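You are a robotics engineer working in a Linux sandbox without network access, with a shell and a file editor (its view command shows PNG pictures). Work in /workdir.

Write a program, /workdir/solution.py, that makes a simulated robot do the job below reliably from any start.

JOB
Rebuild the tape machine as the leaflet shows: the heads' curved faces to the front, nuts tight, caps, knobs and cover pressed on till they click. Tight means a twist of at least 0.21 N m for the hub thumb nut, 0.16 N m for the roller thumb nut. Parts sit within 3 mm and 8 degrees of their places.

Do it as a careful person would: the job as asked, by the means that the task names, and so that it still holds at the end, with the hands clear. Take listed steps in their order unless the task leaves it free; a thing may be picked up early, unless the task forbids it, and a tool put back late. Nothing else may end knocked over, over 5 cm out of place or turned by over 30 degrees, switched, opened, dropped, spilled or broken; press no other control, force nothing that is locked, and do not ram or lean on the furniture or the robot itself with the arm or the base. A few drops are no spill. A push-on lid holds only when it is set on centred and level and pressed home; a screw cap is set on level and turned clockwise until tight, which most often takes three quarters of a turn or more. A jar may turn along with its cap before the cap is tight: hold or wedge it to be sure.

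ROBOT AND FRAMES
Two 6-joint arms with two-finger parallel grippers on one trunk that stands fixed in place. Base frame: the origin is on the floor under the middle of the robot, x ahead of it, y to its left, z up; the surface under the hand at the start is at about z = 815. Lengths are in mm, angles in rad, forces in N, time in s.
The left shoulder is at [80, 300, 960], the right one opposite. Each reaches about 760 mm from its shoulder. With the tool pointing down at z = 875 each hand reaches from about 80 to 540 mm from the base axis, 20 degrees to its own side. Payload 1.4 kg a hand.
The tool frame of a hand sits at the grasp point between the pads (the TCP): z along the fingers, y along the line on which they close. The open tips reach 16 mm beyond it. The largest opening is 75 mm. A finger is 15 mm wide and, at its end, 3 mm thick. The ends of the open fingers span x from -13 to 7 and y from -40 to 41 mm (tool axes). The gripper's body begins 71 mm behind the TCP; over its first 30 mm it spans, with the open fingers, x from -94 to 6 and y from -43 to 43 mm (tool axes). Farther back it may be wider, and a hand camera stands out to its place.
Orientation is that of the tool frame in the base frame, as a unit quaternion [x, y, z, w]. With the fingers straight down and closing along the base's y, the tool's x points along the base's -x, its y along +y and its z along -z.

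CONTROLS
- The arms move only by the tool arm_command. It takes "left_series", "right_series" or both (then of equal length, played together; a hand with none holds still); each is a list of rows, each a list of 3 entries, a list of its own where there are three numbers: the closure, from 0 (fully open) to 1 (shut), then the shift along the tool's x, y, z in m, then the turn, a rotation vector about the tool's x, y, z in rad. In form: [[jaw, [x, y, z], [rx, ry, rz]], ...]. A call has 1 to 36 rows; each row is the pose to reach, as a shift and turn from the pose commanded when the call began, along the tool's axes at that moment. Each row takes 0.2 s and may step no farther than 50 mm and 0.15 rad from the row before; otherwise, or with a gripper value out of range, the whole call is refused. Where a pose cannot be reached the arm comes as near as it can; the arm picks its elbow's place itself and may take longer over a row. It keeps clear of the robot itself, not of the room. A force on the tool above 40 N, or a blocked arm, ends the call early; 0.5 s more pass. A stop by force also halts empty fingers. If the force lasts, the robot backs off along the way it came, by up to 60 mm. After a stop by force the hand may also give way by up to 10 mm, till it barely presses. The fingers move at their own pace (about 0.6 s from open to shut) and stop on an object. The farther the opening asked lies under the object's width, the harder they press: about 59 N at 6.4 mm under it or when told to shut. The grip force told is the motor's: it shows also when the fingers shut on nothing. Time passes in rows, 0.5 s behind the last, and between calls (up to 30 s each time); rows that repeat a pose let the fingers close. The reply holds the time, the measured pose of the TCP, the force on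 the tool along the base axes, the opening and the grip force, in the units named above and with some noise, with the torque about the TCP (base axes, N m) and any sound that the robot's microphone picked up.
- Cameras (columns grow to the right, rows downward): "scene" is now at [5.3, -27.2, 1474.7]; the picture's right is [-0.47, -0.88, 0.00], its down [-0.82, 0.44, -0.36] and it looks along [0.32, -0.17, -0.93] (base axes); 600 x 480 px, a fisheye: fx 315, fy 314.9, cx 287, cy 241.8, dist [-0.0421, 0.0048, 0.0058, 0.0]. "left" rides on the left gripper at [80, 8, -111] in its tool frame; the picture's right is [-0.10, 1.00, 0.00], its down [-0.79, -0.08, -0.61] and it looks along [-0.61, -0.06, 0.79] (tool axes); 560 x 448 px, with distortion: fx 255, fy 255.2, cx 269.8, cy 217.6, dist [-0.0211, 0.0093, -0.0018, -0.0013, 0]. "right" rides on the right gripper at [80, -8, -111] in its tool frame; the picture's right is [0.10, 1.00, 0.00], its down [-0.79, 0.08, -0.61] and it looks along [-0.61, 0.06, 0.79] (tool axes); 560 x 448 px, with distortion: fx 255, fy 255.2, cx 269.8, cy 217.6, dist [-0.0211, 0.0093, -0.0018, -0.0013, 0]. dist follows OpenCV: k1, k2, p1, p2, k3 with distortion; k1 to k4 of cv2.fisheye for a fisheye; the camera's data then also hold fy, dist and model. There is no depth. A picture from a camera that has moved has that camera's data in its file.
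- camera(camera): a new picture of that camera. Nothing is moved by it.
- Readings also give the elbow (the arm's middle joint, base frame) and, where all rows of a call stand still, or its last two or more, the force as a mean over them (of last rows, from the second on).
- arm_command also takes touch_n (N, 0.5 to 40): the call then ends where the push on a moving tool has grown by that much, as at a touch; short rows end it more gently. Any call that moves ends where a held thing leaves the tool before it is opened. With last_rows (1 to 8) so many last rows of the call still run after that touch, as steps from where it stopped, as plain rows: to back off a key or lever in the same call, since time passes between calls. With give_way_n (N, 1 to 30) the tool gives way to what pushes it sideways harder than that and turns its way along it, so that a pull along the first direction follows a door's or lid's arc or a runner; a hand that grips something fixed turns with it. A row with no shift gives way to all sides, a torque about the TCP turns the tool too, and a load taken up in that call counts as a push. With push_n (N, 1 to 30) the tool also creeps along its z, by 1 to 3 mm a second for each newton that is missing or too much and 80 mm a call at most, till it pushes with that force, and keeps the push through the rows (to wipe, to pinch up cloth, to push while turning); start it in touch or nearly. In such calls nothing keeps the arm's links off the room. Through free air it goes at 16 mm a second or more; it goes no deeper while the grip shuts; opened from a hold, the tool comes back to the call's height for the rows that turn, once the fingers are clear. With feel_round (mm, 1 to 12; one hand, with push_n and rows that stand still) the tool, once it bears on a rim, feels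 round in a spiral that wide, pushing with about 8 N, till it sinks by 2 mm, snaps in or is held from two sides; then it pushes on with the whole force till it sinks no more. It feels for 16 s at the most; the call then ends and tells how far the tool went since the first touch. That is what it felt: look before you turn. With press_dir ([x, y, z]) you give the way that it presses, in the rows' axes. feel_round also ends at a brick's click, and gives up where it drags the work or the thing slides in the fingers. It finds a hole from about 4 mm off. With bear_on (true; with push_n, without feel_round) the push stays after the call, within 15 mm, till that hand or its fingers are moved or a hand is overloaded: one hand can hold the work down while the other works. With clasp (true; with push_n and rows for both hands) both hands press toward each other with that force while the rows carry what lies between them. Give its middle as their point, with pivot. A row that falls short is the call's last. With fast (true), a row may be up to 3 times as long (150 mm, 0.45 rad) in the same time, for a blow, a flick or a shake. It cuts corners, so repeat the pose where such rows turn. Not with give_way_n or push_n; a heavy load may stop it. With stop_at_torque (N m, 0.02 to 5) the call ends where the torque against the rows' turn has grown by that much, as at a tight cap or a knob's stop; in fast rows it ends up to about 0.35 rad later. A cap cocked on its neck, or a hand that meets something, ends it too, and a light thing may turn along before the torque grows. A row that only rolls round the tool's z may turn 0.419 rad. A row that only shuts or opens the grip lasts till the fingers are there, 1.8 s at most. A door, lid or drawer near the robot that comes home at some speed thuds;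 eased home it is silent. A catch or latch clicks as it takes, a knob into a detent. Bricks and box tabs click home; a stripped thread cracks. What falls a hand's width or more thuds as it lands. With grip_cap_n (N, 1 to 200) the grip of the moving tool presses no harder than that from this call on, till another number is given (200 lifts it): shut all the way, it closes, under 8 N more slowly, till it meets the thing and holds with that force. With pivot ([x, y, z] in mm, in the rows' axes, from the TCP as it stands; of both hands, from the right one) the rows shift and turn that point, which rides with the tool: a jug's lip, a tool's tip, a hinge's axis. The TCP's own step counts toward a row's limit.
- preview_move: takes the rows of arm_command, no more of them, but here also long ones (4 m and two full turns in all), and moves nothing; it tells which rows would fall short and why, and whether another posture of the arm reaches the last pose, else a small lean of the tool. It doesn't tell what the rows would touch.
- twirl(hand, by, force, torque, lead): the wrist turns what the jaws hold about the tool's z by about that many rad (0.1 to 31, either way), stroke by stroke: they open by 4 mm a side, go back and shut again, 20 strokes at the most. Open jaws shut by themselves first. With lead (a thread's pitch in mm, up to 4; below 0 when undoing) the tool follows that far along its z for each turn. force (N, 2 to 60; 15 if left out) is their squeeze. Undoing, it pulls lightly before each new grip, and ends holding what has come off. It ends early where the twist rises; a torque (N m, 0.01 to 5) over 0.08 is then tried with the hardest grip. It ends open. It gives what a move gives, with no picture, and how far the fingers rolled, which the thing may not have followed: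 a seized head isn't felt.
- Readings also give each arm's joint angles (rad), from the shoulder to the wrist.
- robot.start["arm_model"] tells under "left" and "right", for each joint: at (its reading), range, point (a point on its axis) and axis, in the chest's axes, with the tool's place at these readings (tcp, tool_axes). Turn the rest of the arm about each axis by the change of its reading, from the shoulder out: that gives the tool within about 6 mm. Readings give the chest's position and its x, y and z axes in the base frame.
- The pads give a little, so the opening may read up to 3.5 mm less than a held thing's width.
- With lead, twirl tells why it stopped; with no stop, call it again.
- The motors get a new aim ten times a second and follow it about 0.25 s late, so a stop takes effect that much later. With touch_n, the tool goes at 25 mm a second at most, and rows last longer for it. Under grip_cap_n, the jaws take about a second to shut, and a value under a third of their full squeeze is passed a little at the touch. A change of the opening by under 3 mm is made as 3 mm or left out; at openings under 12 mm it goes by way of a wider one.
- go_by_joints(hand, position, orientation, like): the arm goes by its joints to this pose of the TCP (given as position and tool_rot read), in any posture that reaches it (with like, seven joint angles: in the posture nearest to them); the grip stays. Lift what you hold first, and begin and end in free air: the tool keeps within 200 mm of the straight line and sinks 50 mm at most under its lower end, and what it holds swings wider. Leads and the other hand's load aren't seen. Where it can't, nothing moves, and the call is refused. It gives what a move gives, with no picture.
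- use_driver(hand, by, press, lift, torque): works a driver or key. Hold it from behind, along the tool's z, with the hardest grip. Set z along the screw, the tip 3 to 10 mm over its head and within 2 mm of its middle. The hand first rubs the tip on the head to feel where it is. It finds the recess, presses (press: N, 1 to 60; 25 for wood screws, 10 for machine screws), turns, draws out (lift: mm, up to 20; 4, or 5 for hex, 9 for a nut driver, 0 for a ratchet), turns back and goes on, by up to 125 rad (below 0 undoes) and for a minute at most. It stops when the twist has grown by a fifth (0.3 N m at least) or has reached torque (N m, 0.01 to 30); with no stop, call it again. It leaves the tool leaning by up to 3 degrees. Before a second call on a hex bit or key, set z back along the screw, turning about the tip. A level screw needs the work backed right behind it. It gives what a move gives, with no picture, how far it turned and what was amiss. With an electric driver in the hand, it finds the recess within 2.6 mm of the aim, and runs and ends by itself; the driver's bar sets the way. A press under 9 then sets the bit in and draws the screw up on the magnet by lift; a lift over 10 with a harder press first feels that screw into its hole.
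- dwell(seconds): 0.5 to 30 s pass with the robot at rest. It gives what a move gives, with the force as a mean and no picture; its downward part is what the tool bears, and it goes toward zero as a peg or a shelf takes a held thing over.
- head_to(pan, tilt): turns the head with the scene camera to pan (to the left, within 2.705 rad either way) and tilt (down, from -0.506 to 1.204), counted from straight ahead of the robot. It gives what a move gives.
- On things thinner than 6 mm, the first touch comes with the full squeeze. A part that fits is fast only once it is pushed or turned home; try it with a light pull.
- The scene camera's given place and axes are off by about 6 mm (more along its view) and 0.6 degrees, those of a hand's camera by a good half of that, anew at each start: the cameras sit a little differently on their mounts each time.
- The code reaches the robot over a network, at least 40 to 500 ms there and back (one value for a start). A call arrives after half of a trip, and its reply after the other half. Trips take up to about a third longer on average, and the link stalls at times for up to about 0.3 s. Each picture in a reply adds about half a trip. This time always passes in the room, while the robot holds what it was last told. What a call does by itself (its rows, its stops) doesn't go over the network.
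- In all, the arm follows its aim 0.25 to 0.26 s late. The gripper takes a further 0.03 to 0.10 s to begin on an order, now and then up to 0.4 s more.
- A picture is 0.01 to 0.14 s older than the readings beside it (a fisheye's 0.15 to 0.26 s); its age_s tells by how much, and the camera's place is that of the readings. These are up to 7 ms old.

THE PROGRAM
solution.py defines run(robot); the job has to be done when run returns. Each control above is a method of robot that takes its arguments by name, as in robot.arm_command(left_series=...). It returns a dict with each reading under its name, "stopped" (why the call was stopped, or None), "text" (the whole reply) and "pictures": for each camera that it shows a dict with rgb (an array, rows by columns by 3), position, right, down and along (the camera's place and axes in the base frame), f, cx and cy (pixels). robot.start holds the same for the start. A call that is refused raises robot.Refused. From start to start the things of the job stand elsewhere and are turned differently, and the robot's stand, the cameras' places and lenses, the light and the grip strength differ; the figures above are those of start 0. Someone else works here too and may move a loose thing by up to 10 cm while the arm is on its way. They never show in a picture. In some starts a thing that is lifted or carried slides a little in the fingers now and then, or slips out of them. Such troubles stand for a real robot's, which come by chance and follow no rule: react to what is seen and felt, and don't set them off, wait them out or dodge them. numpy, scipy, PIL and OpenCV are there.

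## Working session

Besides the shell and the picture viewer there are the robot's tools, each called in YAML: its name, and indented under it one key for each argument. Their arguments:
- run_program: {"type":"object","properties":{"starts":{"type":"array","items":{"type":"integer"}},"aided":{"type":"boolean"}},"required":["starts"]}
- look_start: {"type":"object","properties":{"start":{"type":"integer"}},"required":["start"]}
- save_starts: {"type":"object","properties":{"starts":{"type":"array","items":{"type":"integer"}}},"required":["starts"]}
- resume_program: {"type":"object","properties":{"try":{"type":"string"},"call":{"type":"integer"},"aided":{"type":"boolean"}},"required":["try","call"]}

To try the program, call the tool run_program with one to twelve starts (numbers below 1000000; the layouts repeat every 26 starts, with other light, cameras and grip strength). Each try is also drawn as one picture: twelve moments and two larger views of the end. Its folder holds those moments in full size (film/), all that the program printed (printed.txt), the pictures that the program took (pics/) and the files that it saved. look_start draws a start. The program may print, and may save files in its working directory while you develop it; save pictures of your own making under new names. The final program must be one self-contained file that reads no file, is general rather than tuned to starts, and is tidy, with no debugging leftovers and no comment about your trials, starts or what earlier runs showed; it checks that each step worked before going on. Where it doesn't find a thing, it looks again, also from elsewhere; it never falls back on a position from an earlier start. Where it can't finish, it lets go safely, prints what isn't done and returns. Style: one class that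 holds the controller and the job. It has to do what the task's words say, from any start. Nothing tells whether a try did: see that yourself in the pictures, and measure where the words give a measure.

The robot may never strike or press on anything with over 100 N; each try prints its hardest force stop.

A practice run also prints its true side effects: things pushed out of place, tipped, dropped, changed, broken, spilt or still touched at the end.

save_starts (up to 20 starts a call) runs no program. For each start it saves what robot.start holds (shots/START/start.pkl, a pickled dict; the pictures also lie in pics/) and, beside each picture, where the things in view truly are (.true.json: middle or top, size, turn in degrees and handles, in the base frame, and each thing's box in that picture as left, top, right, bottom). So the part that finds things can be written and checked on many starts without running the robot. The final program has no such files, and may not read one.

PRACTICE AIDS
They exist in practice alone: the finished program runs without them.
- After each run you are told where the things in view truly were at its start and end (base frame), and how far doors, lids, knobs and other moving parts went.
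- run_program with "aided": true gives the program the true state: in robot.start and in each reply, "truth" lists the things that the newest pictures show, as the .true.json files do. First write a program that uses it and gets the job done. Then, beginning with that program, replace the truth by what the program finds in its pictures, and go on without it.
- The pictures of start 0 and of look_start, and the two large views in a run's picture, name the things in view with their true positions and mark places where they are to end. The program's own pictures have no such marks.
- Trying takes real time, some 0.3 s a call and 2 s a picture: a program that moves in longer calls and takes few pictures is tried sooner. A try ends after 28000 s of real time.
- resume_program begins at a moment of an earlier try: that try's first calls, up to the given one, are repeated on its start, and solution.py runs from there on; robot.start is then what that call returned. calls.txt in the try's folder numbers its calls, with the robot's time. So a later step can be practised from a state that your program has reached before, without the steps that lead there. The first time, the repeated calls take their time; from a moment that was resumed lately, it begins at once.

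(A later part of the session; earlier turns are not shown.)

```bash
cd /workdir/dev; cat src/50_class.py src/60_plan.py
```

```text
class TapeMachineJob:
    """The controller of both arms and the job they do."""

    def __init__(self, robot):
        self.robot = robot
        self.arms = {hand: self.describe_arm(hand) for hand in HANDS}
        self.parts = []
        self.fixtures = machine_solids() + [block(0, 0, 2000, 2000, TABLE - 100, TABLE)]
        self.deck = self.working = None
        self.note_readings(robot.start)
        for arm in self.arms.values():
            arm.aim = arm.reading

    # ------------------------------------------------------------------------------------------------------ readings

    def describe_arm(self, hand):
        start = self.robot.start
        model = start["arm_model"][hand]
        used = [0, 1, 3, 4, 5, 6]
        points = np.array(model["point"])[used] + start["chest position"]
        axes = unit(np.array(model["axis"])[used])
        tool = pose(np.add(model["tcp"], start["chest position"]),
                    Rotation.from_matrix(np.transpose(model["tool_axes"])).as_matrix())
        wrist = points[4] + axes[4] * ((points[5] - points[4]) @ axes[4])
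        arm = Record(hand=hand, side=1 if hand == "left" else -1, foot=np.r_[points[0, :2], points[1, 2]],
                     shoulder=np.linalg.norm((points[1] - points[0])[:2]),
                     links=np.linalg.norm(np.diff([*points[1:4], wrist], axis=0), axis=1),
                     hand_offset=(tool[:3, 3] - wrist) @ tool[:3, :3], mount=from_twist(CAMERA_MOUNTS[hand]),
                     base=pose((0, 0, -PANEL_HEIGHT)), errors=0 * ARM_ERRORS, spread=np.diag(ARM_ERRORS ** 2),
                     sightings=[], finger_sightings=[], offset=np.eye(4), jaw=FULL_OPENING, load=None,
                     fell_short=False)
        senses = np.sign([axes[0, 2], 1, 1, 1, axes[4] @ np.cross(axes[3], points[3] - wrist), -axes[5] @ tool[:3, 2]])
        ends = np.array(model["range"])[used].T - np.array(model["at"])[used]
        arm.limits = np.sort(arm_angles(arm, tool) + senses * ends, axis=0)
        arm.limits[0, 2] = STRAIGHTEST_ELBOW
        return arm

    def note_readings(self, reply):
        for hand, arm in self.arms.items():
            arm.reading = pose(reply[hand + "_position"], Rotation.from_quat(reply[hand + "_tool_rot"]).as_matrix())
            arm.angles = arm_angles(arm, arm.reading)
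            arm.opening = reply[hand + "_gripper_width"]
            arm.force = np.array(reply[hand + "_contact_force"])
        return reply

    @staticmethod
    def tool(arm):
        return arm.offset @ true_tool(arm, arm.angles)

    # -------------------------------------------------------------------------------------------------------- motion

    def send(self, arm, aims, **options):
        """Play poses of the base frame, one a row."""
        for first in range(0, len(aims), 36):
            rows = aims[first:first + 36]
            series = [[float(1 - arm.jaw / FULL_OPENING), (twist[:3] / 1000).tolist(), twist[3:].tolist()]
                      for twist in to_twist(inverse(arm.aim) @ rows)]
            reply = self.note_readings(self.robot.arm_command(**{arm.hand + "_series": series}, **options))
            arm.aim = arm.reading if reply["stopped"] else rows[-1]
            arm.fell_short |= "out of reach" in reply["text"]
            if reply["stopped"]:
                break
        return reply

    def follow(self, arm, path, pace=45.0, ending=(), **options):
        """Run through joint angles, given close together, at up to pace mm a row, easing in and out.

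        The ending holds joint angles for rows that follow as they are.
        """
        aims = np.concatenate([[arm.aim], arm_frames(arm, path)[0]])
        steps = to_twist(inverse(aims[:-1]) @ aims[1:])
        costs = np.maximum(np.linalg.norm(steps[:, :3], axis=1) / pace,
                           np.linalg.norm(steps[:, 3:], axis=1) / np.minimum(0.14, pace / 200))
        covered = np.r_[0, np.cumsum(costs + 1e-9)]
        speeds = np.r_[0.5, np.ones(max(0, int(np.ceil(covered[-1] - 1.35)))), 0.6, 0.25]
        marks = np.interp(np.cumsum(speeds) / speeds.sum() * covered[-1], covered, np.arange(len(covered)))
        index = np.minimum(marks.astype(int), len(steps) - 1)
        rows = aims[index] @ from_twist(steps[index] * (marks - index)[:, None])
        return self.send(arm, np.concatenate([rows, arm_frames(arm, np.reshape(ending, (-1, 6)))[0]]), **options)

    def move_straight(self, arm, goal, pace=25.0, shake=False, **options):
        """With shake, a dying shake at the end frees the joints from their friction."""
        path = angles_for(arm, between(self.aimed(arm), goal, np.linspace(0.1, 1, 10)))
        ending = path[-1] + np.outer([1.5, 1.5, -1.1, -1.1, 0.8, 0.8, -0.5, -0.5, 0.25, 0], DITHER) if shake else ()
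        return self.follow(arm, path, pace, ending, **options)

    def move_joints(self, arm, *stops):
        stops = [arm_angles(arm, arm.aim), *stops]
        return self.follow(arm, np.vstack([np.linspace(a, b, 25)[1:] for a, b in zip(stops, stops[1:])]))

    def set_jaw(self, arm, opening, **options):
        arm.jaw = float(np.clip(opening, 0, FULL_OPENING))
        return self.send(arm, np.array([arm.aim] * 2), **options)

    @staticmethod
    def parking_angles(arm):
        return arm_angles(arm, pose(arm.foot + about(2, 1.45 * arm.side) @ (250, 0, 35), tool_axes(1.45 * arm.side, 0)))

    # ------------------------------------------------------------------------------------------ pictures, calibration

    def take_picture(self, camera):
        picture = self.robot.camera(camera=camera)["pictures"][camera]
        axes = Rotation.from_matrix(np.transpose([picture["right"], picture["down"], picture["along"]])).as_matrix()
        image = np.asarray(picture["rgb"], np.float32)
        return Record(image=image, told=pose(picture["position"], axes), hidden=np.zeros(image.shape[:2], np.uint8),
                      focal=np.array([picture["f"], picture.get("fy", picture["f"])]),
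                      centre=np.array([picture["cx"], picture["cy"]]), fisheye=picture.get("model") == "fisheye",
                      distortion=np.array(picture.get("dist", np.zeros(5)), float), located=False, arm=None)

    @staticmethod
    def camera_pose(arm, angles, errors):
        return true_tool(arm, angles, errors) @ true_mount(arm, errors[..., 16:22])

    def camera_slopes(self, arm, angles):
        """The camera's poses at these readings, and how each moves with each of the arm's errors."""
        nudges = np.vstack([0 * ARM_ERRORS, np.diag(ARM_ERRORS * 1e-3)])
        poses = self.camera_pose(arm, angles[:, None], arm.errors + nudges)
        slopes = to_twist(inverse(poses[:, :1]) @ poses[:, 1:]) / (ARM_ERRORS * 1e-3)[:, None]
        return poses[:, 0], np.swapaxes(slopes, 1, 2)

    @staticmethod
    def play_spread(slopes):
        by_play = slopes[..., 6:12] * JOINT_PLAY
        return by_play @ np.swapaxes(by_play, -1, -2) + np.diag([0.2] * 3 + [0.0007] * 3) ** 2

    def calibrate(self, arm):
        """Fit the arm's errors to all the camera poses that the deck has shown."""
        angles, seen, spreads = (np.reshape([sighting[i] for sighting in arm.sightings], (-1, *shape))
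                                 for i, shape in enumerate([(6,), (4, 4), (6, 6)]))
        for _ in range(3):
            poses, slopes = self.camera_slopes(arm, angles)
            misses = to_twist(inverse(poses) @ seen)
            weights = np.linalg.inv(spreads + self.play_spread(slopes))
            weights /= 1 + (np.einsum("ni,nij,nj->n", misses, weights, misses) * (len(angles) > 6) / 40)[:, None, None]
            information = np.diag(ARM_ERRORS ** -2.0) + np.einsum("nia,nij,njb->ab", slopes, weights, slopes)
            pull = np.einsum("nia,nij,nj->a", slopes, weights, misses) - arm.errors / ARM_ERRORS ** 2
            if arm.finger_sightings:
                mounts, spreads_of_mounts = zip(*arm.finger_sightings)
                weight = np.linalg.inv(np.mean(spreads_of_mounts, 0) + np.diag([0.3] * 3 + [0.002] * 3) ** 2)
                information[16:22, 16:22] += weight
                pull[16:22] += weight @ (np.median(mounts, 0) - arm.errors[16:22])
            arm.spread = np.linalg.inv(information)
            arm.errors = arm.errors + arm.spread @ pull

    def locate(self, view, spread):
        """Correct a view's pose by the deck's edges.  Returns the fit, or None where too little of the deck shows."""
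        def deck_for(twist):
            return view.pose @ inverse(from_twist(twist)) @ inverse(view.pose)

        start = None
        if np.sqrt(np.trace(spread[3:, 3:])) + np.sqrt(np.trace(spread[:3, :3])) / 400 > 0.03:
            start = search_edges(view, deck_edges(view.pose[:3, 3]), deck_for, spread)
        solids = self.solids(fixed=False) + [solid for arm in self.arms.values() if arm.load and arm is view.arm
                                             for solid in part_solids(arm.load.kind, view.tool @ arm.load.in_hand)]
        edges = deck_edges(view.pose[:3, 3])
        edges = edges[unblocked(edges[:, :3], view.pose[:3, 3], solids, last=120, margin=2)]
        fit = fit_edges(view, lambda eye: edges, deck_for, spread * 4, start)
        if fit.hits < 60 or fit.share < 0.6:
            return None
        view.pose, view.located = view.pose @ from_twist(fit.values), True
        return fit

    def sight_fingers(self, arm, view):
        """Learn from the fingers' outlines how the camera sits on its hand."""
        view.pose = np.eye(4)
        edges = finger_edges(arm.opening)
        fit = fit_edges(view, lambda eye: edges, lambda errors: inverse(true_mount(arm, errors)),
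                        np.diag(ARM_ERRORS[16:22] * 1.3) ** 2, arm.errors[16:22], reaches=(14, 10, 6, 4, 2, 2))
        if fit.share > 0.7:
            arm.finger_sightings.append((fit.values, fit.spread))
            self.calibrate(arm)

    def look(self, arm):
        """A picture from a hand, with the camera's and the tool's true poses."""
        view = self.take_picture(arm.hand)
        angles = arm_angles(arm, view.told @ inverse(arm.mount))
        if arm.load is None and arm.opening > 30 and len(arm.finger_sightings) < 5:
            self.sight_fingers(arm, view)
        (camera,), (slopes,) = self.camera_slopes(arm, angles[None])
        view.arm, view.pose, view.tool = arm, arm.offset @ camera, arm.offset @ true_tool(arm, angles)
        view.hidden = outlines(view, [carried(view.tool, body) for body in gripper_bodies(arm.opening)], 3)
        expected = view.pose
        fit = self.locate(view, slopes @ arm.spread @ slopes.T + self.play_spread(slopes))
        if fit:
            view.tool = view.pose @ inverse(expected) @ view.tool
            arm.sightings.append((angles, view.pose, np.linalg.inv(fit.information + np.diag([1e-3] * 3 + [10] * 3))))
            self.calibrate(arm)
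        view.angles, view.fit, arm.offset = angles, fit, view.tool @ inverse(true_tool(arm, angles))
        return view

    def look_with_head(self, pan, tilt):
        self.note_readings(self.robot.head_to(pan=float(pan), tilt=float(tilt)))
        self.note_readings(self.robot.dwell(seconds=0.5))
        view = self.take_picture("scene")
        view.pose = view.told if self.deck is None else inverse(self.deck) @ view.told
        return view

    def find_deck(self):
        """Look about for the machine and make its frame the frame of all work."""
        pattern = np.full((76, 116, 3), (55, 100, 140), np.float32)
        for colour, x, y, deep, wide in (((130, 80, 55), 0, 0, 125, 200), ((170, 168, 155), 0, 0, 125, 188),
                                         ((170, 125, 25), -40, 0, 17, 50), ((235, 230, 190), 60, 0, 15, 55)):
            pattern[round(38 + (x - deep) / 4):round(38 + (x + deep) / 4),
                    round(58 + (y - wide) / 4):round(58 + (y + wide) / 4)] = colour
        for pan, tilt in ((0, 0.95), (0.5, 0.95), (-0.5, 0.95), (0, 0.6)):
            view = self.look_with_head(pan, tilt)
            grid, matches = plan_grid((0, -800), (1000, 800), 4, PANEL_HEIGHT), []
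            for turn in np.arange(-0.6, 0.61, 0.04):
                points = grid @ about(2, turn).T
                match = cv2.matchTemplate(sample(view.image, project(view, points)), pattern, cv2.TM_CCOEFF_NORMED)
                row, column = np.unravel_index(np.argmax(match), match.shape)
                matches.append((match.max(), pose(points[row + 38, column + 58], about(2, turn))))
            view.pose = inverse(max(matches, key=lambda match: match[0])[1]) @ view.told
            if self.locate(view, np.diag([8] * 3 + [0.015] * 3) ** 2):
                deck = view.told @ inverse(view.pose)
                self.deck = pose((*deck[:2, 3], PANEL_HEIGHT), about(2, heading_of(deck)))
                for arm in self.arms.values():
                    arm.base = inverse(self.deck)
                base = inverse(self.deck)
                self.fixtures.append(block(*base[:2, 3], 147, 420, 798 - PANEL_HEIGHT, 855 - PANEL_HEIGHT, heading_of(base)))
                return view
        raise RuntimeError("the tape machine was not found")

    # ------------------------------------------------------------------------------------------------------ planning

    def solids(self, without=None, fixed=True):
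        return self.fixtures * fixed + [solid for part in self.parts if part is not without and part.in_hand is None
                                        for solid in part_solids(part.kind, part.pose)]

    @staticmethod
    def clearance(arm, angles, opening, solids, load=None, most=12.0):
        """How near the arm, the hand and points that it carries come to any solid.  Fingertips may go nearer to tops."""
        tools = true_tool(arm, angles)
        fingers = FINGER_POINTS[:, :3] + vectors(0, np.multiply.outer(opening, FINGER_POINTS[:, 3] / 2), 0)
        points = carried(tools, fingers) + np.outer(FINGER_POINTS[:, 2] > -1, 3 * UP)
        if load is not None:
            points = np.concatenate([points, carried(tools, load) + 3 * UP], -2)
        joints = carried(arm.base, arm_frames(arm, angles)[1])
        links = np.einsum("lj,njk->nlk", [[0, 1, 0, 0], [0, .6, .4, 0], [0, .3, .7, 0], [0, 0, 1, 0], [0, 0, 0, 1]], joints)
        gaps = distances(np.concatenate([carried(tools, HAND_BALLS[:, :3]), links], -2), solids, most + 45)
        return np.min([distances(points, solids, most).min(-1), (gaps - np.r_[HAND_BALLS[:, 3], [45] * 5]).min(-1),
                       body_room(arm, angles) - 1], 0)

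    def rate(self, arm, tools, outs, openings, solids, limits=np.inf):
        """The cost of having the tool at poses and of leaving them by the ways out; endless where it is over the limits."""
        angles, away = angles_for(arm, tools), angles_for(arm, pose(outs) @ tools)
        room = np.minimum(joint_room(arm, angles), joint_room(arm, away))
        costs = (np.maximum(0.3 - room, 0) / 0.13) ** 2 + 2 * (1 + tools[:, 2, 2]) + 0.15 * angles[:, 5] ** 2
        open_ = np.flatnonzero((room > 0.03) & (costs < limits))
        gaps, openings = np.zeros(len(tools)), np.broadcast_to(openings, len(tools))
        gaps[open_] = 12
        for share in (0.0, 1.0, 0.3, 0.6):
            if len(open_):
                way = angles[open_] + share * (away - angles)[open_]
                gaps[open_] = np.minimum(gaps[open_], self.clearance(arm, way, openings[open_], solids))
                open_ = open_[gaps[open_] > LEAST_GAP]
        return np.where(gaps > LEAST_GAP, costs + (np.maximum(7 - gaps, 0) / 2.2) ** 2, np.inf)

    def picks(self, kind, frame, solids, styles=STYLES):
        """The best grips on a standing part, one for each hand and way of holding it."""
        heading, pitch = (a.ravel() for a in np.meshgrid(HEADINGS, PITCHES))
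        sides = np.round(heading / (np.pi / 2), 2) % 4 * bool(kind.box)
        best = {}
        for style in styles:
            limit = min([pick.cost for pick in best.values()], default=np.inf) + RELAY_COST
            if style.cost > limit - 3:
                break
            tools, outs, widths, firm = holds(kind, heading, pitch, style)
            openings = widths + style.spare + 3 * (sides % 1 > 0)
            extra = np.where(firm & (openings <= FULL_OPENING), style.cost + 3 * (sides % 1 > 0), np.inf)
            for arm in self.arms.values():
                costs = self.rate(arm, frame @ tools, outs @ frame[:3, :3].T, openings, solids, min(limit, 1e3) - extra) + extra
                for i in np.flatnonzero(costs < limit):
                    key = (arm.hand, sides[i], pitch[i], style.lean, style.shift, style.shallow)
                    if key not in best or costs[i] < best[key].cost:
                        best[key] = Record(arm=arm, cost=costs[i], hold=tools[i], out=frame[:3, :3] @ outs[i], width=widths[i],
                                           opening=openings[i], square=sides[i] % 1 == 0 and style.lean == 0)
        return sorted(best.values(), key=lambda pick: pick.cost)

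    def best_put(self, arm, hold, width, frames, rise, solids, extra=0.0):
        """Of a part's possible poses, the one that a hand with this hold sets it in best."""
        costs = self.rate(arm, frames @ hold, np.tile(rise * UP, (len(frames), 1)), width + 6, solids) + extra
        return Record(cost=costs.min(), frame=frames[np.argmin(costs)])

    def best_seating(self, arm, hold, width, kind, seat, solids):
        yaws = {"head cover": [0, np.pi]}.get(kind.name, [0] if kind.box else HEADINGS)
        return self.best_put(arm, hold, width, seat @ pose(axes=about(2, yaws)), entry_height(seat) + 8, solids)

    def direct_move(self, picks, kind, seat, solids):
        """The cheapest of the grips that let a part be seated as it is held."""
        best = Record(cost=np.inf, pick=None, direct=True)
        for pick in picks:
            if pick.square and pick.cost < best.cost:
                cost = pick.cost + self.best_seating(pick.arm, pick.hold, pick.width, kind, seat, solids).cost
                if cost < best.cost:
                    best = Record(cost=cost, pick=pick, direct=True)
        return best

    def waiting_places(self, part, seat, solids):
        """Poses on the panel or the table from which a part is easily taken to its seat, and what that costs."""
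        kind = part.kind
        spots = np.vstack([plan_grid((-100, -170), (105, 171), 10, 0.0).reshape(-1, 3),
                           plan_grid((-240, -440), (160, 441), 20, TABLE).reshape(-1, 3)])
        room = distances(spots + 2.5 * UP, [solid for solid in solids if solid[7] > 2 or TABLE < solid[7] < 0], 70)
        room = np.minimum(room, np.where(spots[:, 2] == 0, (DECK_HALF - (0, 12) - np.abs(spots[:, :2])).min(1) + 12,
                                         distances(spots + 5 * UP, self.fixtures[:1], 200) - 30)) - min(part_radius(kind), 30)
        room[~self.on_table(spots, 60)] = 0
        reaches = [np.linalg.norm((spots - carried(arm.base, arm.foot[None]))[:, :2], axis=1) for arm in self.arms.values()]
        costs = (np.maximum(np.max(reaches, 0) - 440, 0) / 40 + np.maximum(30 - room, 0) / 6 + (spots[:, 2] < 0)
                 + np.linalg.norm(spots - seat[:3, 3], axis=1) / 300)
        chosen, frames, onward = [], [], []
        for i in np.argsort(costs):
            if room[i] > 12 and len(chosen) < 12 and all(np.linalg.norm(spots[i] - other) > 80 for other in chosen):
                chosen.append(spots[i])
        for spot in chosen:
            for yaw in HEADINGS[::6] if kind.box else [0.0]:
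                frame = pose(spot, about(2, yaw))
                hull = carried(frame, part_hull(kind))
                if (distances(hull + 2.5 * UP, [solid for solid in solids if solid[7] > spot[2] + 2]).min() > 8
                        and (spot[2] < 0 or (np.abs(hull[:, :2]) < DECK_HALF - (0, 13)).all())):
                    cost = self.direct_move(self.picks(kind, frame, solids, STYLES[:1]), kind, seat, solids).cost
                    for turn in (0, 0.26, -0.26) if kind.box else HEADINGS[::2]:
                        frames.append(frame @ pose(axes=about(2, turn)))
                        onward.append(min(cost, 20) + 0.5 * (spot[2] < 0))
        return np.array(frames).reshape(-1, 4, 4), np.array(onward)

    def on_table(self, points, margin):
        return points[..., 0] > -240 + margin

    def plan_move(self, part, seat):
        """The grip for a part's next move: to its seat, or to a place from which it can be taken there better."""
        kind, solids = part.kind, self.solids(without=part)
        picks = self.picks(kind, part.pose, solids)
        plan = self.direct_move(picks, kind, seat, solids)
        detour = RELAY_COST * (1 + part.moves)
        if picks and picks[0].cost + detour + 2 < plan.cost:
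            frames, onward = self.waiting_places(part, seat, solids)
            for pick in picks[:20] if len(frames) else ():
                if pick.cost + detour + onward.min() < plan.cost:
                    put = self.best_put(pick.arm, pick.hold, pick.width, frames, kind.height + 10, solids, onward)
                    if pick.cost + detour + put.cost < plan.cost:
                        plan = Record(cost=pick.cost + detour + put.cost, pick=pick, direct=False, frame=put.frame)
        return plan

    @staticmethod
    def climb(arm, path, height, gaps_at):
        """Lengthen a path of joint angles till the tool is at a height, each step as clear of things as can be."""
        for _ in range(50):
            tool = true_tool(arm, path[-1])
            if tool[2, 3] >= height:
                break
            trials = angles_for(arm, pose(CLIMB_STEPS[:, :3]) @ tool @ from_twist(CLIMB_STEPS * (0, 0, 0, 1, 1, 1)))
            scores = (CLIMB_STEPS[:, 2] - 25 * np.abs(CLIMB_STEPS[:, 3:]).sum(1)
                      - 100 * np.maximum(0.1 - joint_room(arm, trials), 0))
            if np.argmax(scores) or gaps_at(trials[:1])[0] < 10:
                scores += 2 * np.minimum(gaps_at(trials), 10)
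            path.append(trials[np.argmax(scores)])

    def travel(self, arm, goal):
        """Take the tool to a pose through free air."""
        solids, opening = self.solids(), max(arm.jaw, arm.opening)
        load = arm.load and carried(arm.load.in_hand, part_hull(arm.load.kind))

        def gaps_at(angles):
            return self.clearance(arm, np.asarray(angles), opening, solids, load, 22)

        up, down, best = [arm_angles(arm, arm.aim)], [angles_for(arm, goal)], (-np.inf, None)
        for height in (TABLE, 50, 80, 105, 130, 160, 200, 250):
            for way in (up, down):
                self.climb(arm, way, height, gaps_at)
            crossing = np.linspace(up[-1], down[-1], 40)
            places, gaps = true_tool(arm, crossing)[:, :3, 3], gaps_at(crossing)
            wanted = np.min([np.minimum(gaps[end] - 1 + 0.2 * np.linalg.norm((places - places[end])[:, :2], axis=1), 20)
                             for end in (0, -1)], 0)
            score = min((gaps - wanted).min(), 0) + 100 * min(gaps.min() - min(gaps[0], gaps[-1], 3), 0)
            if score > best[0]:
                best = (score, np.vstack([up, crossing, down[::-1]]))
            if score == 0:
                break
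        path = best[1]
        gaps = gaps_at(path)
        if gaps.min() < min(gaps[0], gaps[-1], 1.5) - 1.5:
            raise Trouble("there is no free way for the hand")
        reply, arm.offset = self.follow(arm, path, np.clip(2.2 * gaps, 10, 45)), np.eye(4)
        if reply["stopped"]:
            raise Trouble("the hand met something on its way")
        if arm.fell_short or np.linalg.norm((arm.aim - arm.reading)[:3, 3]) > 9:
            arm.aim, arm.fell_short = arm.reading, False
            self.move_straight(arm, goal, 12)

    @staticmethod
    def aimed(arm):
        """Where the tool would truly be if the arm stood just as it was last told."""
        return true_tool(arm, arm_angles(arm, arm.aim))
```

```bash
cd /workdir/dev; cat src/70_act.py aid.py e5.py harness.py build.py ed.py o.sh | cut -c1-260
```

```text
    # ------------------------------------------------------------------------------------------------ moving one part

    def shift(self, arm, goal, pace=12.0, **options):
        """Move by as much as the tool truly is from a goal."""
        return self.move_straight(arm, goal @ inverse(self.tool(arm)) @ self.aimed(arm), pace, **options)

    def settle(self, arm, goal, tolerance=0.8):
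        """Bring the tool to a pose in free air, exactly above all in x and y."""
        aim = inverse(arm.offset) @ goal
        for _ in range(4):
            if self.move_straight(arm, aim, 12, shake=True)["stopped"]:
                raise Trouble("the hand met something")
            miss = (goal - self.tool(arm))[:3, 3]
            say('    settle',miss) #DBG
            if np.hypot(*miss[:2]) < tolerance and abs(miss[2]) < 2.5 or arm.fell_short:
                return
            aim = between(self.tool(arm), goal, 0.8) @ inverse(self.tool(arm)) @ aim

    def wiggle(self, arm, tools, pushes, radii):
        """Go through poses with joint offsets added, circling round them so that a part finds its way over a post."""
        turns = np.arange(len(pushes)) * np.pi / 3
        circling = pose(vectors(radii * np.cos(turns), radii * np.sin(turns), 0))
        return self.send(arm, arm_frames(arm, angles_for(arm, circling @ tools) + pushes)[0])

    @staticmethod
    def bearing(arm, angles, point, force, torque=(0, 0, 0)):
        """How far beyond these angles the joints must be told to go for the tool to bear on a point."""
        tools = true_tool(arm, angles + np.vstack([np.zeros(6), 1e-5 * np.eye(6)]))
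        moves = to_twist(pose(-point) @ tools[1:] @ inverse(tools[0]) @ pose(point)) / 1e-5
        return (moves[:, :3] @ force / 1000 + moves[:, 3:] @ torque) / JOINT_STIFFNESS

    def measure(self, view, part, spread=4.0):
        """Fit a standing part's place to a picture."""
        kind, frame, solids = part.kind, part.pose, self.solids(without=part)
        edges = part_edges(kind, (inverse(frame) @ view.pose)[:3, 3])
        edges = edges[unblocked(carried(frame, edges[:, :3]), view.pose[:3, 3], solids, first=6)]

        def frame_for(values):
            return frame @ pose(values[..., :3], about(2, values[..., 3]))

        spreads = np.diag([spread, spread, 0.5 if view.located else 2.0, 0.15 if kind.box else 1e-3]) ** 2
        fit = fit_edges(view, lambda eye: edges, frame_for, spreads, reaches=(10, 7, 5, 3, 2, 2))
        fit.pose = frame_for(fit.values)
        say('  measure',view.call,view.located,fit.values,fit.hits,fit.seen) #DBG
        if fit.share > 0.5:
            level = pose(-fit.values[2] * UP)
            part.pose = level @ fit.pose
            view.arm.offset = level @ view.arm.offset
        return fit

    def measure_held(self, view, part, foot=None, centre=None):
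        """Fit a held part's pose in the hand to a picture.  Touch may tell its foot's height, a post its centre."""
        kind, frame = part.kind, view.tool @ part.in_hand
        if foot is not None:
            frame = raised(frame, foot - frame[2, 3])
        if centre is not None:
            frame = pose(np.r_[centre, frame[2, 3]], frame[:3, :3])
        ahead = unit(np.cross(view.tool[:3, 1], frame[:3, 2]))
        middle = pose(frame[:3, 3] + frame[:3, 2] * kind.height / 2, np.c_[ahead, np.cross(frame[:3, 2], ahead), frame[:3, 2]])

        def frame_for(values):
            return middle @ from_twist(values) @ inverse(middle) @ frame

        spreads = np.array([0.8 if centre is not None else 1.0 if foot is None else 3.0, 1.0, 5.0 if foot is None else 0.4,
                            0.015, 0.05, 0.03 if kind.box else 1e-3])
        fits = [fit_edges(view, lambda eye: part_edges(kind, eye), frame_for, np.diag(spreads ** 2), start, 0 * view.hidden,
                          (7, 5, 3, 2, 2)) for start in np.outer((0, -1, 1, -2), (0, 0, 5, 0, 0, 0) if foot is None else (3, 0, 0, 0, 0, 0))]
        fit = max(fits, key=lambda fit: fit.hits - ((fit.values / spreads) ** 2).sum() / 2)
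        fit.pose = frame_for(fit.values)
        say('  held',view.call,view.fit and (view.fit.hits,view.fit.seen),fit.values,fit.hits,fit.seen,'touch'*(foot is not None)) #DBG
        if fit.share > 0.4:
            part.in_hand = inverse(view.tool) @ fit.pose
        return fit

    def pick_up(self, part, pick):
        arm = pick.arm
        self.use(arm)
        arm.jaw = pick.opening
        self.travel(arm, pose(pick.out) @ part.pose @ pick.hold)
        self.measure(self.look(arm), part)
        goal = part.pose @ pick.hold
        self.settle(arm, pose(pick.out) @ goal, 1.2)
        self.shift(arm, goal)
        self.measure(self.look(arm), part, 2.0)
        goal = part.pose @ pick.hold
        say('  down',(goal - self.tool(arm))[:3, 3]) #DBG
        if np.linalg.norm((goal - self.tool(arm))[:3, 3]) > 1.5:
            self.shift(arm, goal)
        self.set_jaw(arm, 0)
        say('  grip',arm.opening,pick.width,(goal - self.tool(arm))[:3, 3]) #DBG
        part.in_hand, arm.load = inverse(self.tool(arm)) @ part.pose, part

    def held_pose(self, arm):
        return self.tool(arm) @ arm.load.in_hand

    def thread_on(self, arm, seat, entry):
        """Lower the held part over its post, as far as it goes freely."""
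        part = arm.load

        def height():
            return self.held_pose(arm)[2, 3] - seat[2, 3]

        self.measure_held(self.look(arm), part)
        for attempt in range(5):
            self.settle(arm, raised(seat, entry + 4) @ inverse(part.in_hand))
            start, drop = self.aimed(arm), height() - entry
            push = self.bearing(arm, arm.angles, self.held_pose(arm)[:3, 3], -UP)
            radii = np.r_[0, 0, np.linspace(0.5, 2 + 0.5 * attempt, 11), 1, 0]
            self.wiggle(arm, raised(start, -drop * np.minimum(np.arange(1, 16) / 3, 1)),
                        np.outer(np.clip(np.arange(-2, 13) * 0.5, 0, 3.5), push), radii)
            say('  first',(self.held_pose(arm)-seat)[:3,3],entry,arm.force) #DBG
            if height() < entry - 4.5:
                count = 4 + int(entry / 5)
                self.wiggle(arm, raised(start, -drop - np.linspace(0, entry, count + 1)[1:]), np.outer([3.5] * count, push),
                            np.r_[[1.5] * (count - 1), 0])
                say('  home',(self.held_pose(arm)-seat)[:3,3],arm.force) #DBG
                return True
            self.measure_held(self.look(arm), part, foot=seat[2, 3] + entry - 0.5)
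            say('  at',(self.held_pose(arm)-seat)[:3,3],truth_of(self,self.robot,part.kind.name,seat[:3,3])) #DBG
            self.move_straight(arm, start, 12)
        return False

    def let_go(self, arm, frame, opening):
        """Take the load off the arm, open the fingers and draw them away upward."""
        part = arm.load
        self.follow(arm, angles_for(arm, raised(true_tool(arm, arm.angles), -1.0))[None], 15)
        self.set_jaw(arm, opening)
        part.in_hand, part.pose, arm.load = None, frame, None
        self.move_straight(arm, raised(self.aimed(arm), part.kind.height + 5), 15)

    def press_home(self, part, seat):
        """Press on a part's top with the shut fingers till it clicks."""
        top, solids = seat[:3, 3] + part.kind.height * UP, self.solids(without=part)
        heading, pitch = (a.ravel() for a in np.meshgrid(HEADINGS, np.arange(-3, 8) / 10))
        corners = vectors(np.interp(pitch, (-0.1, 0.1), (-5, 5.5)), 0, FINGER_TIP)
        tools = pose(top, tool_axes(heading, pitch)) @ pose(-corners)
        options = []
        for arm in self.arms.values():
            costs = self.rate(arm, tools, np.tile(15 * UP, (len(tools), 1)), 0, solids) + 2 * (arm is not self.working)
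            for i in np.argsort(costs)[:60]:
                angles = angles_for(arm, tools[i])
                push = self.bearing(arm, angles, top, -UP)
                room = min(joint_room(arm, angles + 38 * push) * 100, body_room(arm, angles + 38 * push))
                options.append((costs[i] + max(3 - room, 0), arm, tools[i]))
        cost, arm, tool = min(options, key=lambda option: option[0])
        self.use(arm)
        arm.jaw = 0
        self.travel(arm, raised(tool, 14))
        self.look(arm)
        self.settle(arm, raised(tool, 10))
        above = self.aimed(arm)
        self.shift(arm, tool)
        angles, last = arm_angles(arm, arm.aim), 0
        push = self.bearing(arm, angles, top, -UP)
        for force in (8, 14, 20, 25, 30, 34, 38):
            reply, last = self.follow(arm, angles + np.outer(np.linspace(last, force, 5)[1:], push), 10), force
            say('  push',force,(self.tool(arm)-tool)[:3,3],arm.force,reply['stopped'],extra(reply)) #DBG
            if "heard" in reply["text"] or reply["stopped"]:
                break
        if not reply["stopped"]:
            self.follow(arm, angles + np.outer(np.linspace(last, 0, 8)[1:], push), 25)
        self.move_straight(arm, above, 15)
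        return "heard" in reply["text"]

    def use(self, arm):
        self.working = arm
        for other in self.arms.values():
            if other is not arm:
                self.park(other)

    def park(self, arm):
        goal = self.parking_angles(arm)
        if np.abs(arm.angles - goal).max() > 0.1:
            self.travel(arm, true_tool(arm, goal))
LAYOUTS={0: ((425.0, -225.0), [('reel table', 605.0, 68.0, -28.0), ('hub adaptor', 612.0, -172.0, 7.0), ('guide roller', 621.0, 226.0, 146.0), ('reel table', 520.0, -666.0, 110.0), ('guide roller', 508.0, -557.0, 87.0), ('erase head', 471.0, 115.0, -110.0), ('
def aided_setup(J,robot):
    T=robot.start['truth']
    n=max(LAYOUTS,key=lambda n:sum(any(t['name']==u[0] and abs(t['centre'][0]-u[1])+abs(t['centre'][1]-u[2])<4 for u in LAYOUTS[n][1]) for t in T))
    d,T=LAYOUTS[n]; d=(d[0]-1,d[1]-3); J.true_deck=np.r_[d,815.]; say('layout',n,d)
    for name,x,y,yaw in T:
        F=pose((x-d[0],y-d[1],TABLE),about(2,np.radians(yaw+90)))
        if name in KINDS: J.parts.append(Record(kind=KINDS[name],pose=F,in_hand=None,seated=False,moves=0))
        if name=='leaflet':
            for k in range(5):
                c=F[:3,3]+F[:3,0]*(k*12.); J.fixtures.append(block(*c[:2],96-k*12,210,TABLE,TABLE+53*(k+1),heading_of(F)))
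def truth_of(J,robot,name,near):
    c=[t for t in robot.last.get('truth',[]) if t['name']==name]
    if not c: return None
    t=min(c,key=lambda t:np.linalg.norm(t['centre']-J.true_deck-near))
    return (np.array(t['centre'])-J.true_deck-(0,0,KINDS[name].height/2)-near),t['yaw'],t['tilt']
def warm_up(J,a):
    f=carried(a.base,a.foot[None])[0]; az=np.arctan2(-f[1],-f[0]); dist=np.hypot(*f[:2])
    for (r,sw,z,pitch,turn) in [(min(dist,480),az,150,.3,0),(min(dist-30,440),az,120,.1,-.7*a.side),(min(dist-60,400),az,120,-0.1,.7*a.side)]:
        p=np.r_[f[:2]+r*np.array([np.cos(sw),np.sin(sw)]),z]
        for k in range(10):
            q=angles_for(a,pose(p,tool_axes(sw+turn,pitch+k*.06)))
            if joint_room(a,q)>0.03: break
        J.move_joints(a,q); v=J.look(a); say(a.hand,v.fit and (v.fit.hits,v.fit.seen),len(a.finger_sightings))
def extra(r): return ' | '.join(l for l in r['text'].split('\n') if not any(l.startswith(p) for p in('time','left_','right_','chest','head pan','truth','left joints','right joints')))[:200]
def experiment(robot):
    J=TapeMachineJob(robot)
    for a in J.arms.values(): J.move_joints(a,J.parking_angles(a))
    J.find_deck(); aided_setup(J,robot)
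    for a in J.arms.values(): warm_up(J,a); J.park(a)
    for si,step in enumerate(LEAFLET_STEPS):
        for name,place,z in (step if si<2 else step[-1:]):
            seat=pose((*place,z)); p=min([p for p in J.parts if p.kind.name==name and not p.seated],key=lambda p:np.linalg.norm(p.pose[:3,3]-seat[:3,3]))
            for attempt in range(2):
                pl=J.plan_move(p,seat); say('==',name,robot.t,len(robot.log),pl.direct,pl.pick and (pl.pick.arm.hand,round(pl.pick.cost,1),round(pl.cost,1),'pitch',np.arccos(-pl.pick.hold[2,2]).round(2)))
                if not pl.pick: break
                a=pl.pick.arm; J.pick_up(p,pl.pick); hold=inverse(p.in_hand)
                H=entry_height(seat) if pl.direct else 4
                S=J.best_seating(a,pl.pick.hold,pl.pick.width,p.kind,seat,J.solids()).frame if pl.direct else pl.frame
                J.travel(a,raised(S@hold,H+10))
                if pl.direct:
                    if not J.thread_on(a,S,H): say('GAVE UP'); J.move_straight(a,raised(J.aimed(a),-10))
                else: J.shift(a,raised(S,-2)@hold)
                def where(): return (J.held_pose(a)-S)[:3,3]
                v=J.look(a); f=J.measure_held(v,p,centre=S[:2,3] if pl.direct else None); say('  seated',(f.pose-S)[:3,3],truth_of(J,robot,name,S[:3,3]))
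                if pl.direct and p.kind.fit=='screw':
                    c=pose(S[:3,3]); base=raised(true_tool(a,a.angles),-3)
                    ts=np.arange(-16,17)/20; q=angles_for(a,c@pose(axes=about(2,ts))@inverse(c)@base); ok=(joint_room(a,q)>.03)&(J.clearance(a,q,a.opening+8,J.solids())>0)
                    lo=hi=16
                    while lo>0 and ok[lo-1]: lo-=1
                    while hi<32 and ok[hi+1]: hi+=1
                    say('  strokes',ts[lo],ts[hi]); now=16; total=0
                    def lag(): return wrap(heading_of(a.reading)-heading_of(a.aim)).round(3)
                    for s in range(9):
                        if now>lo:
                            h0=heading_of(a.reading); r=J.follow(a,q[lo:now][::-1],14,stop_at_torque=0.25); total+=wrap(h0-heading_of(a.reading))
                            say('  turn',round(total,2),where(),'lag',lag(),r[a.hand+'_moment'],a.force,r['stopped'],extra(r))
                            if r['stopped']: break
                        J.set_jaw(a,pl.pick.width+8); J.follow(a,q[lo:hi+1],28); now=hi; J.set_jaw(a,0)
                        if s%3==2: J.look(a); say('   ',truth_of(J,robot,name,S[:3,3]))
                    for k in range(8 if name[0]=='h' else 3):
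                        h0=heading_of(a.reading); r=J.move_straight(a,c@pose(axes=about(2,-.03*(1+k//3)))@inverse(c)@J.aimed(a)); total+=wrap(h0-heading_of(a.reading))
                        say('  more',round(total,3),'lag',lag(),r[a.hand+'_moment'],extra(r))
                    J.follow(a,a.angles[None])
                J.let_go(a,S,pl.pick.width+8); p.seated=pl.direct; p.moves+=1
                v=J.look(a); f=J.measure(v,p,2); p.pose=S; say('  after',truth_of(J,robot,name,S[:3,3]))
                if pl.direct and p.kind.fit=='click': J.press_home(p,S); J.look(J.working); say('  pressed',truth_of(J,robot,name,S[:3,3]))
                if pl.direct: break
    for a in J.arms.values(): J.park(a)

# ===== practice harness (not part of the final program) =====
import pickle, time, traceback
np.set_printoptions(precision=2, suppress=True, linewidth=200)
class Logged:
    def __init__(s, robot):
        s.r, s.start, s.Refused, s.log, s.t = robot, robot.start, robot.Refused, [], 0
        s.add('start', {}, robot.start)
    def add(s, n, k, r):
        r = dict(r); r['pictures'] = {c: {**p, 'rgb': None} for c, p in r.get('pictures', {}).items()}
        s.t = r.get('time', s.t); s.last = r
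        s.log.append((n, k, r))
    def __getattr__(s, n):
        def f(**k):
            r = getattr(s.r, n)(**k); s.add(n, k, r); return r
        return f
    def save(s):
        pickle.dump(s.log, open('log.pkl', 'wb')); pickle.dump(_views, open('views.pkl', 'wb'))
_out = []; _views = {}
def _recorded(method):
    def f(J, *a, **k):
        v = method(J, *a, **k); arm = v.arm; v.call = len(J.robot.log) - 1
        _views[v.call] = dict({k: x for k, x in vars(v).items() if k not in ('image', 'hidden', 'arm', 'fit', 'tones')}, hand=arm and arm.hand,
            opening=arm and arm.opening, load=arm and arm.load and (arm.load.kind.name, arm.load.in_hand), deck=J.deck,
            parts=[(p.kind.name, p.pose.copy(), p.seated) for p in J.parts if p.in_hand is None and p.kind])
        return v
    return f
TapeMachineJob.look = _recorded(TapeMachineJob.look)
TapeMachineJob.look_with_head = _recorded(TapeMachineJob.look_with_head)
def say(*a):
    _out.append(' '.join(str(x) for x in a))
def run(robot):
    lg = Logged(robot)
    try:
        experiment(lg)
    except Exception:
        say(traceback.format_exc()); print(traceback.format_exc()[-400:])
    finally:
        lg.save(); open('out.txt', 'w').write('\n'.join(_out) + '\n')
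import sys,glob,os
d=os.path.dirname(os.path.abspath(__file__))
def source(): return ''.join(open(f).read() for f in sorted(glob.glob(d+'/src/*.py')))
if __name__=='__main__':
    s=source()
    if len(sys.argv)==1: s=''.join(l for l in s.splitlines(True) if '#DBG' not in l)
    if len(sys.argv)>1: s+=open(d+'/harness.py').read()+''.join(open(f).read() for f in sys.argv[1:])
    compile(s,'solution.py','exec'); open(d+'/../solution.py','w').write(s)
"""tiny edit helpers: from ed import *"""
def sub(f,a,b,n=1):
    s=open(f).read(); assert s.count(a)>=1,('missing',f,a[:60]); assert n==0 or s.count(a)==n,('count',s.count(a),a[:60]); open(f,'w').write(s.replace(a,b))
def span(f,a,z,b):
    s=open(f).read(); i=s.index(a); j=s.index(z,i+1) if z else len(s); open(f,'w').write(s[:i]+b+s[j:])
#!/bin/bash
# o.sh RUN [grep -v pattern]
grep -v "${2:-settle}" /workdir/runs/$1/out.txt | tr -s ' ' | sed 's/np.float64//g; s/array//g; s/\[ /[/g; s/ \]/]/g' | cut -c1-${3:-230}
```

```bash
cd /workdir/dev; cat lib.py show.py simplan.py; du -sh ../runs; df -h /workdir | tail -1
```

```text
"""offline: the program's code, plus replay of logged runs"""
import build,pickle,glob,json,os
def say(*a): pass
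exec(compile(build.source(),'src','exec'))
np.set_printoptions(precision=2,suppress=True,linewidth=200)
def save(n,rgb): cv2.imwrite(n,np.ascontiguousarray(np.clip(rgb,0,255).astype(np.uint8)[...,::-1]))
def load(run):
    d=f'/workdir/runs/{run}'; L=pickle.load(open(d+'/log.pkl','rb'))
    fs=sorted((f for f in glob.glob(d+'/pics/*.png') if not os.path.basename(f).startswith('000_')),key=lambda f:int(os.path.basename(f).split('_')[0])); i=0
    for n,k,r in L[1:]:
        for c,p in r['pictures'].items():
            p['file']=fs[i]; assert fs[i].endswith(c+'.png'); i+=1
    return L
def rgb(p): return cv2.imread(p['file'])[...,::-1]
class Refused(Exception): pass
class Replay:
    Refused=Refused
    def __init__(s,run): s.L=load(run); s.start=s.L[0][2]; s.i=0; s.t=0; s.log=[]
    def __getattr__(s,n):
        def f(**k):
            s.i+=1
            if s.i>=len(s.L): raise EOFError
            m,kk,r=s.L[s.i]
            if m!=n: raise EOFError(f'diverged at {s.i}: {m} vs {n}')
            s.t=r.get('time',s.t); s.last=r
            return {**r,'pictures':{c:{**p,'rgb':rgb(p)} for c,p in r['pictures'].items()}}
        return f
def grid(ims,cols):
    H=max(i.shape[0] for i in ims);W=max(i.shape[1] for i in ims)
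    M=np.zeros((-(-len(ims)//cols)*H,cols*W,3),np.uint8)
    for k,i in enumerate(ims): M[k//cols*H:k//cols*H+i.shape[0],k%cols*W:k%cols*W+i.shape[1]]=np.clip(i,0,255)
    return M
def cached(n):
    C=pickle.load(open(f'/workdir/dev/cache/{n}.pkl','rb'))
    C['views']=[Record(**{**w,'image':w['image'].astype(np.float32),'hidden':w['hidden'].astype(np.uint8)}) for w in C['views']]
    C['arms']={h:Record(**a) for h,a in C['arms'].items()}
    return Record(**C)
def crop(v,p,half_mm,size=200,rot=None):
    """crop round a 3D point"""
    c=project(v,np.array([p],float))[0]; dist=np.linalg.norm(v.pose[:3,3]-p); s=half_mm/dist*v.focal[0]/(size/2)
    if rot is None: rot=not v.fisheye
    g=(np.arange(size)-size/2+.5)*s*(-1 if rot else 1)
    m=np.stack(np.broadcast_arrays(c[0]+g[None],c[1]+g[:,None]),-1).astype(np.float32)
    im=cv2.remap(v.image,m[...,0],m[...,1],cv2.INTER_CUBIC)
    return im,(lambda q:(project(v,q)-c)/s*(-1 if rot else 1)+size/2-.5)
def run_views(run):
    L=load(run); V={}
    for i,w in pickle.load(open(f'/workdir/runs/{run}/views.pkl','rb')).items():
        v=Record(**w); p,=L[i][2]['pictures'].values(); v.image=rgb(p).astype(np.float32); v.truth=L[i][2].get('truth'); v.arm=None
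        v.hidden=outlines(v,[carried(v.tool,b) for b in gripper_bodies(v.opening)],3) if v.hand else np.zeros(v.image.shape[:2],np.uint8); V[i]=v
    return V
def overlay(v,kind,F,half=None,size=200,label='',more=()):
    im,f=crop(v,F[:3,3]+kind.height/2*UP,half or part_radius(kind)*1.3+8,size); im=np.ascontiguousarray(np.clip(im,0,255).astype(np.uint8))
    for G,col in ((F,(255,0,255)),*((G,(0,255,0)) for G in more)):
        for p in f(carried(G,part_edges(kind,(inverse(G)@v.pose)[:3,3])[:,:3])): cv2.circle(im,(int(round(p[0])),int(round(p[1]))),0,col,1)
    cv2.putText(im,str(label),(2,11),0,.38,(255,255,0),1); return im
from lib import *
import sys
L=pickle.load(open(f'/workdir/runs/{sys.argv[1]}/log.pkl','rb'))
for i in range(int(sys.argv[2]),int(sys.argv[3])+1):
    n,k,r=L[i]; h='left' if 'left_series' in k or k.get('hand')=='left' else 'right'
    extra=[l for l in r['text'].split('\n') if not any(l.startswith(p) for p in('time','left_','right_','chest','head pan','truth'))]
    print(i,n,{a:(len(b) if 'series' in a else b) for a,b in k.items()},r.get('time'),r.get(h+'_position'),r.get(h+'_contact_force'),r.get(h+'_moment'),r.get(h+'_gripper_width'),r['stopped'],' | '.join(extra)[:int(sys.argv[4]) if len(sys.argv)>4 else 300])
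from lib import *
import sys,time
def setup(n):
    C=pickle.load(open(f'cache/{n}.pkl','rb')); C.pop('views'); C=Record(**C)
    J=TapeMachineJob.__new__(TapeMachineJob)
    J.arms={h:Record(**a) for h,a in C.arms.items()}
    for a in J.arms.values(): a.limits[0,2]=STRAIGHTEST_ELBOW
    J.fixtures=machine_solids()+[block(0,0,2000,2000,TABLE-100,TABLE),block(-C.deck[0],-C.deck[1],147,420,-17,40)]
    J.parts=[]
    for t in C.truth:
        F=pose(np.r_[t['centre'][:2],TABLE],about(2,np.radians(t['yaw']+90)))
        if t['name'] in KINDS: J.parts.append(Record(kind=KINDS[t['name']],pose=F,in_hand=None,seated=False))
        if t['name']=='leaflet':
            for k in range(5):
                c=F[:3,3]+F[:3,0]*(k*12.); J.fixtures.append(block(*c[:2],96-k*12,210,TABLE,TABLE+53*(k+1),heading_of(F)))
    return J
if __name__=='__main__':
  for n in map(int,sys.argv[1:]):
    J=setup(n); t0=time.time(); out=[]; relays=0
    for step in LEAFLET_STEPS:
        for name,place,z in step:
            seat=pose((*place,z)); c=[p for p in J.parts if p.kind.name==name and not p.seated]
            if not c: continue
            p=min(c,key=lambda p:np.linalg.norm(p.pose[:3,3]-seat[:3,3]))
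            for k in range(3):
                t1=time.time(); p.moves=k; pl=J.plan_move(p,seat)
                if pl.pick is None: out.append(f'FAIL {name} {p.pose[:2,3].astype(int)} {time.time()-t1:.0f}s'); break
                if pl.pick.cost>9 or k==1 and not pl.direct or pl.direct and pl.cost-pl.pick.cost>6: out.append(f'{name} {p.pose[:2,3].astype(int)} c{pl.pick.cost:.0f}/{pl.cost:.0f} {time.time()-t1:.0f}s')
                if pl.direct: break
                relays+=1; p.pose=pl.frame
            p.pose=seat; p.seated=True
    print(n,f'{time.time()-t0:.0f}s relays {relays}:','; '.join(out),flush=True)
555M	../runs
/dev/vda        252G  2.5G   79G   4% /
```

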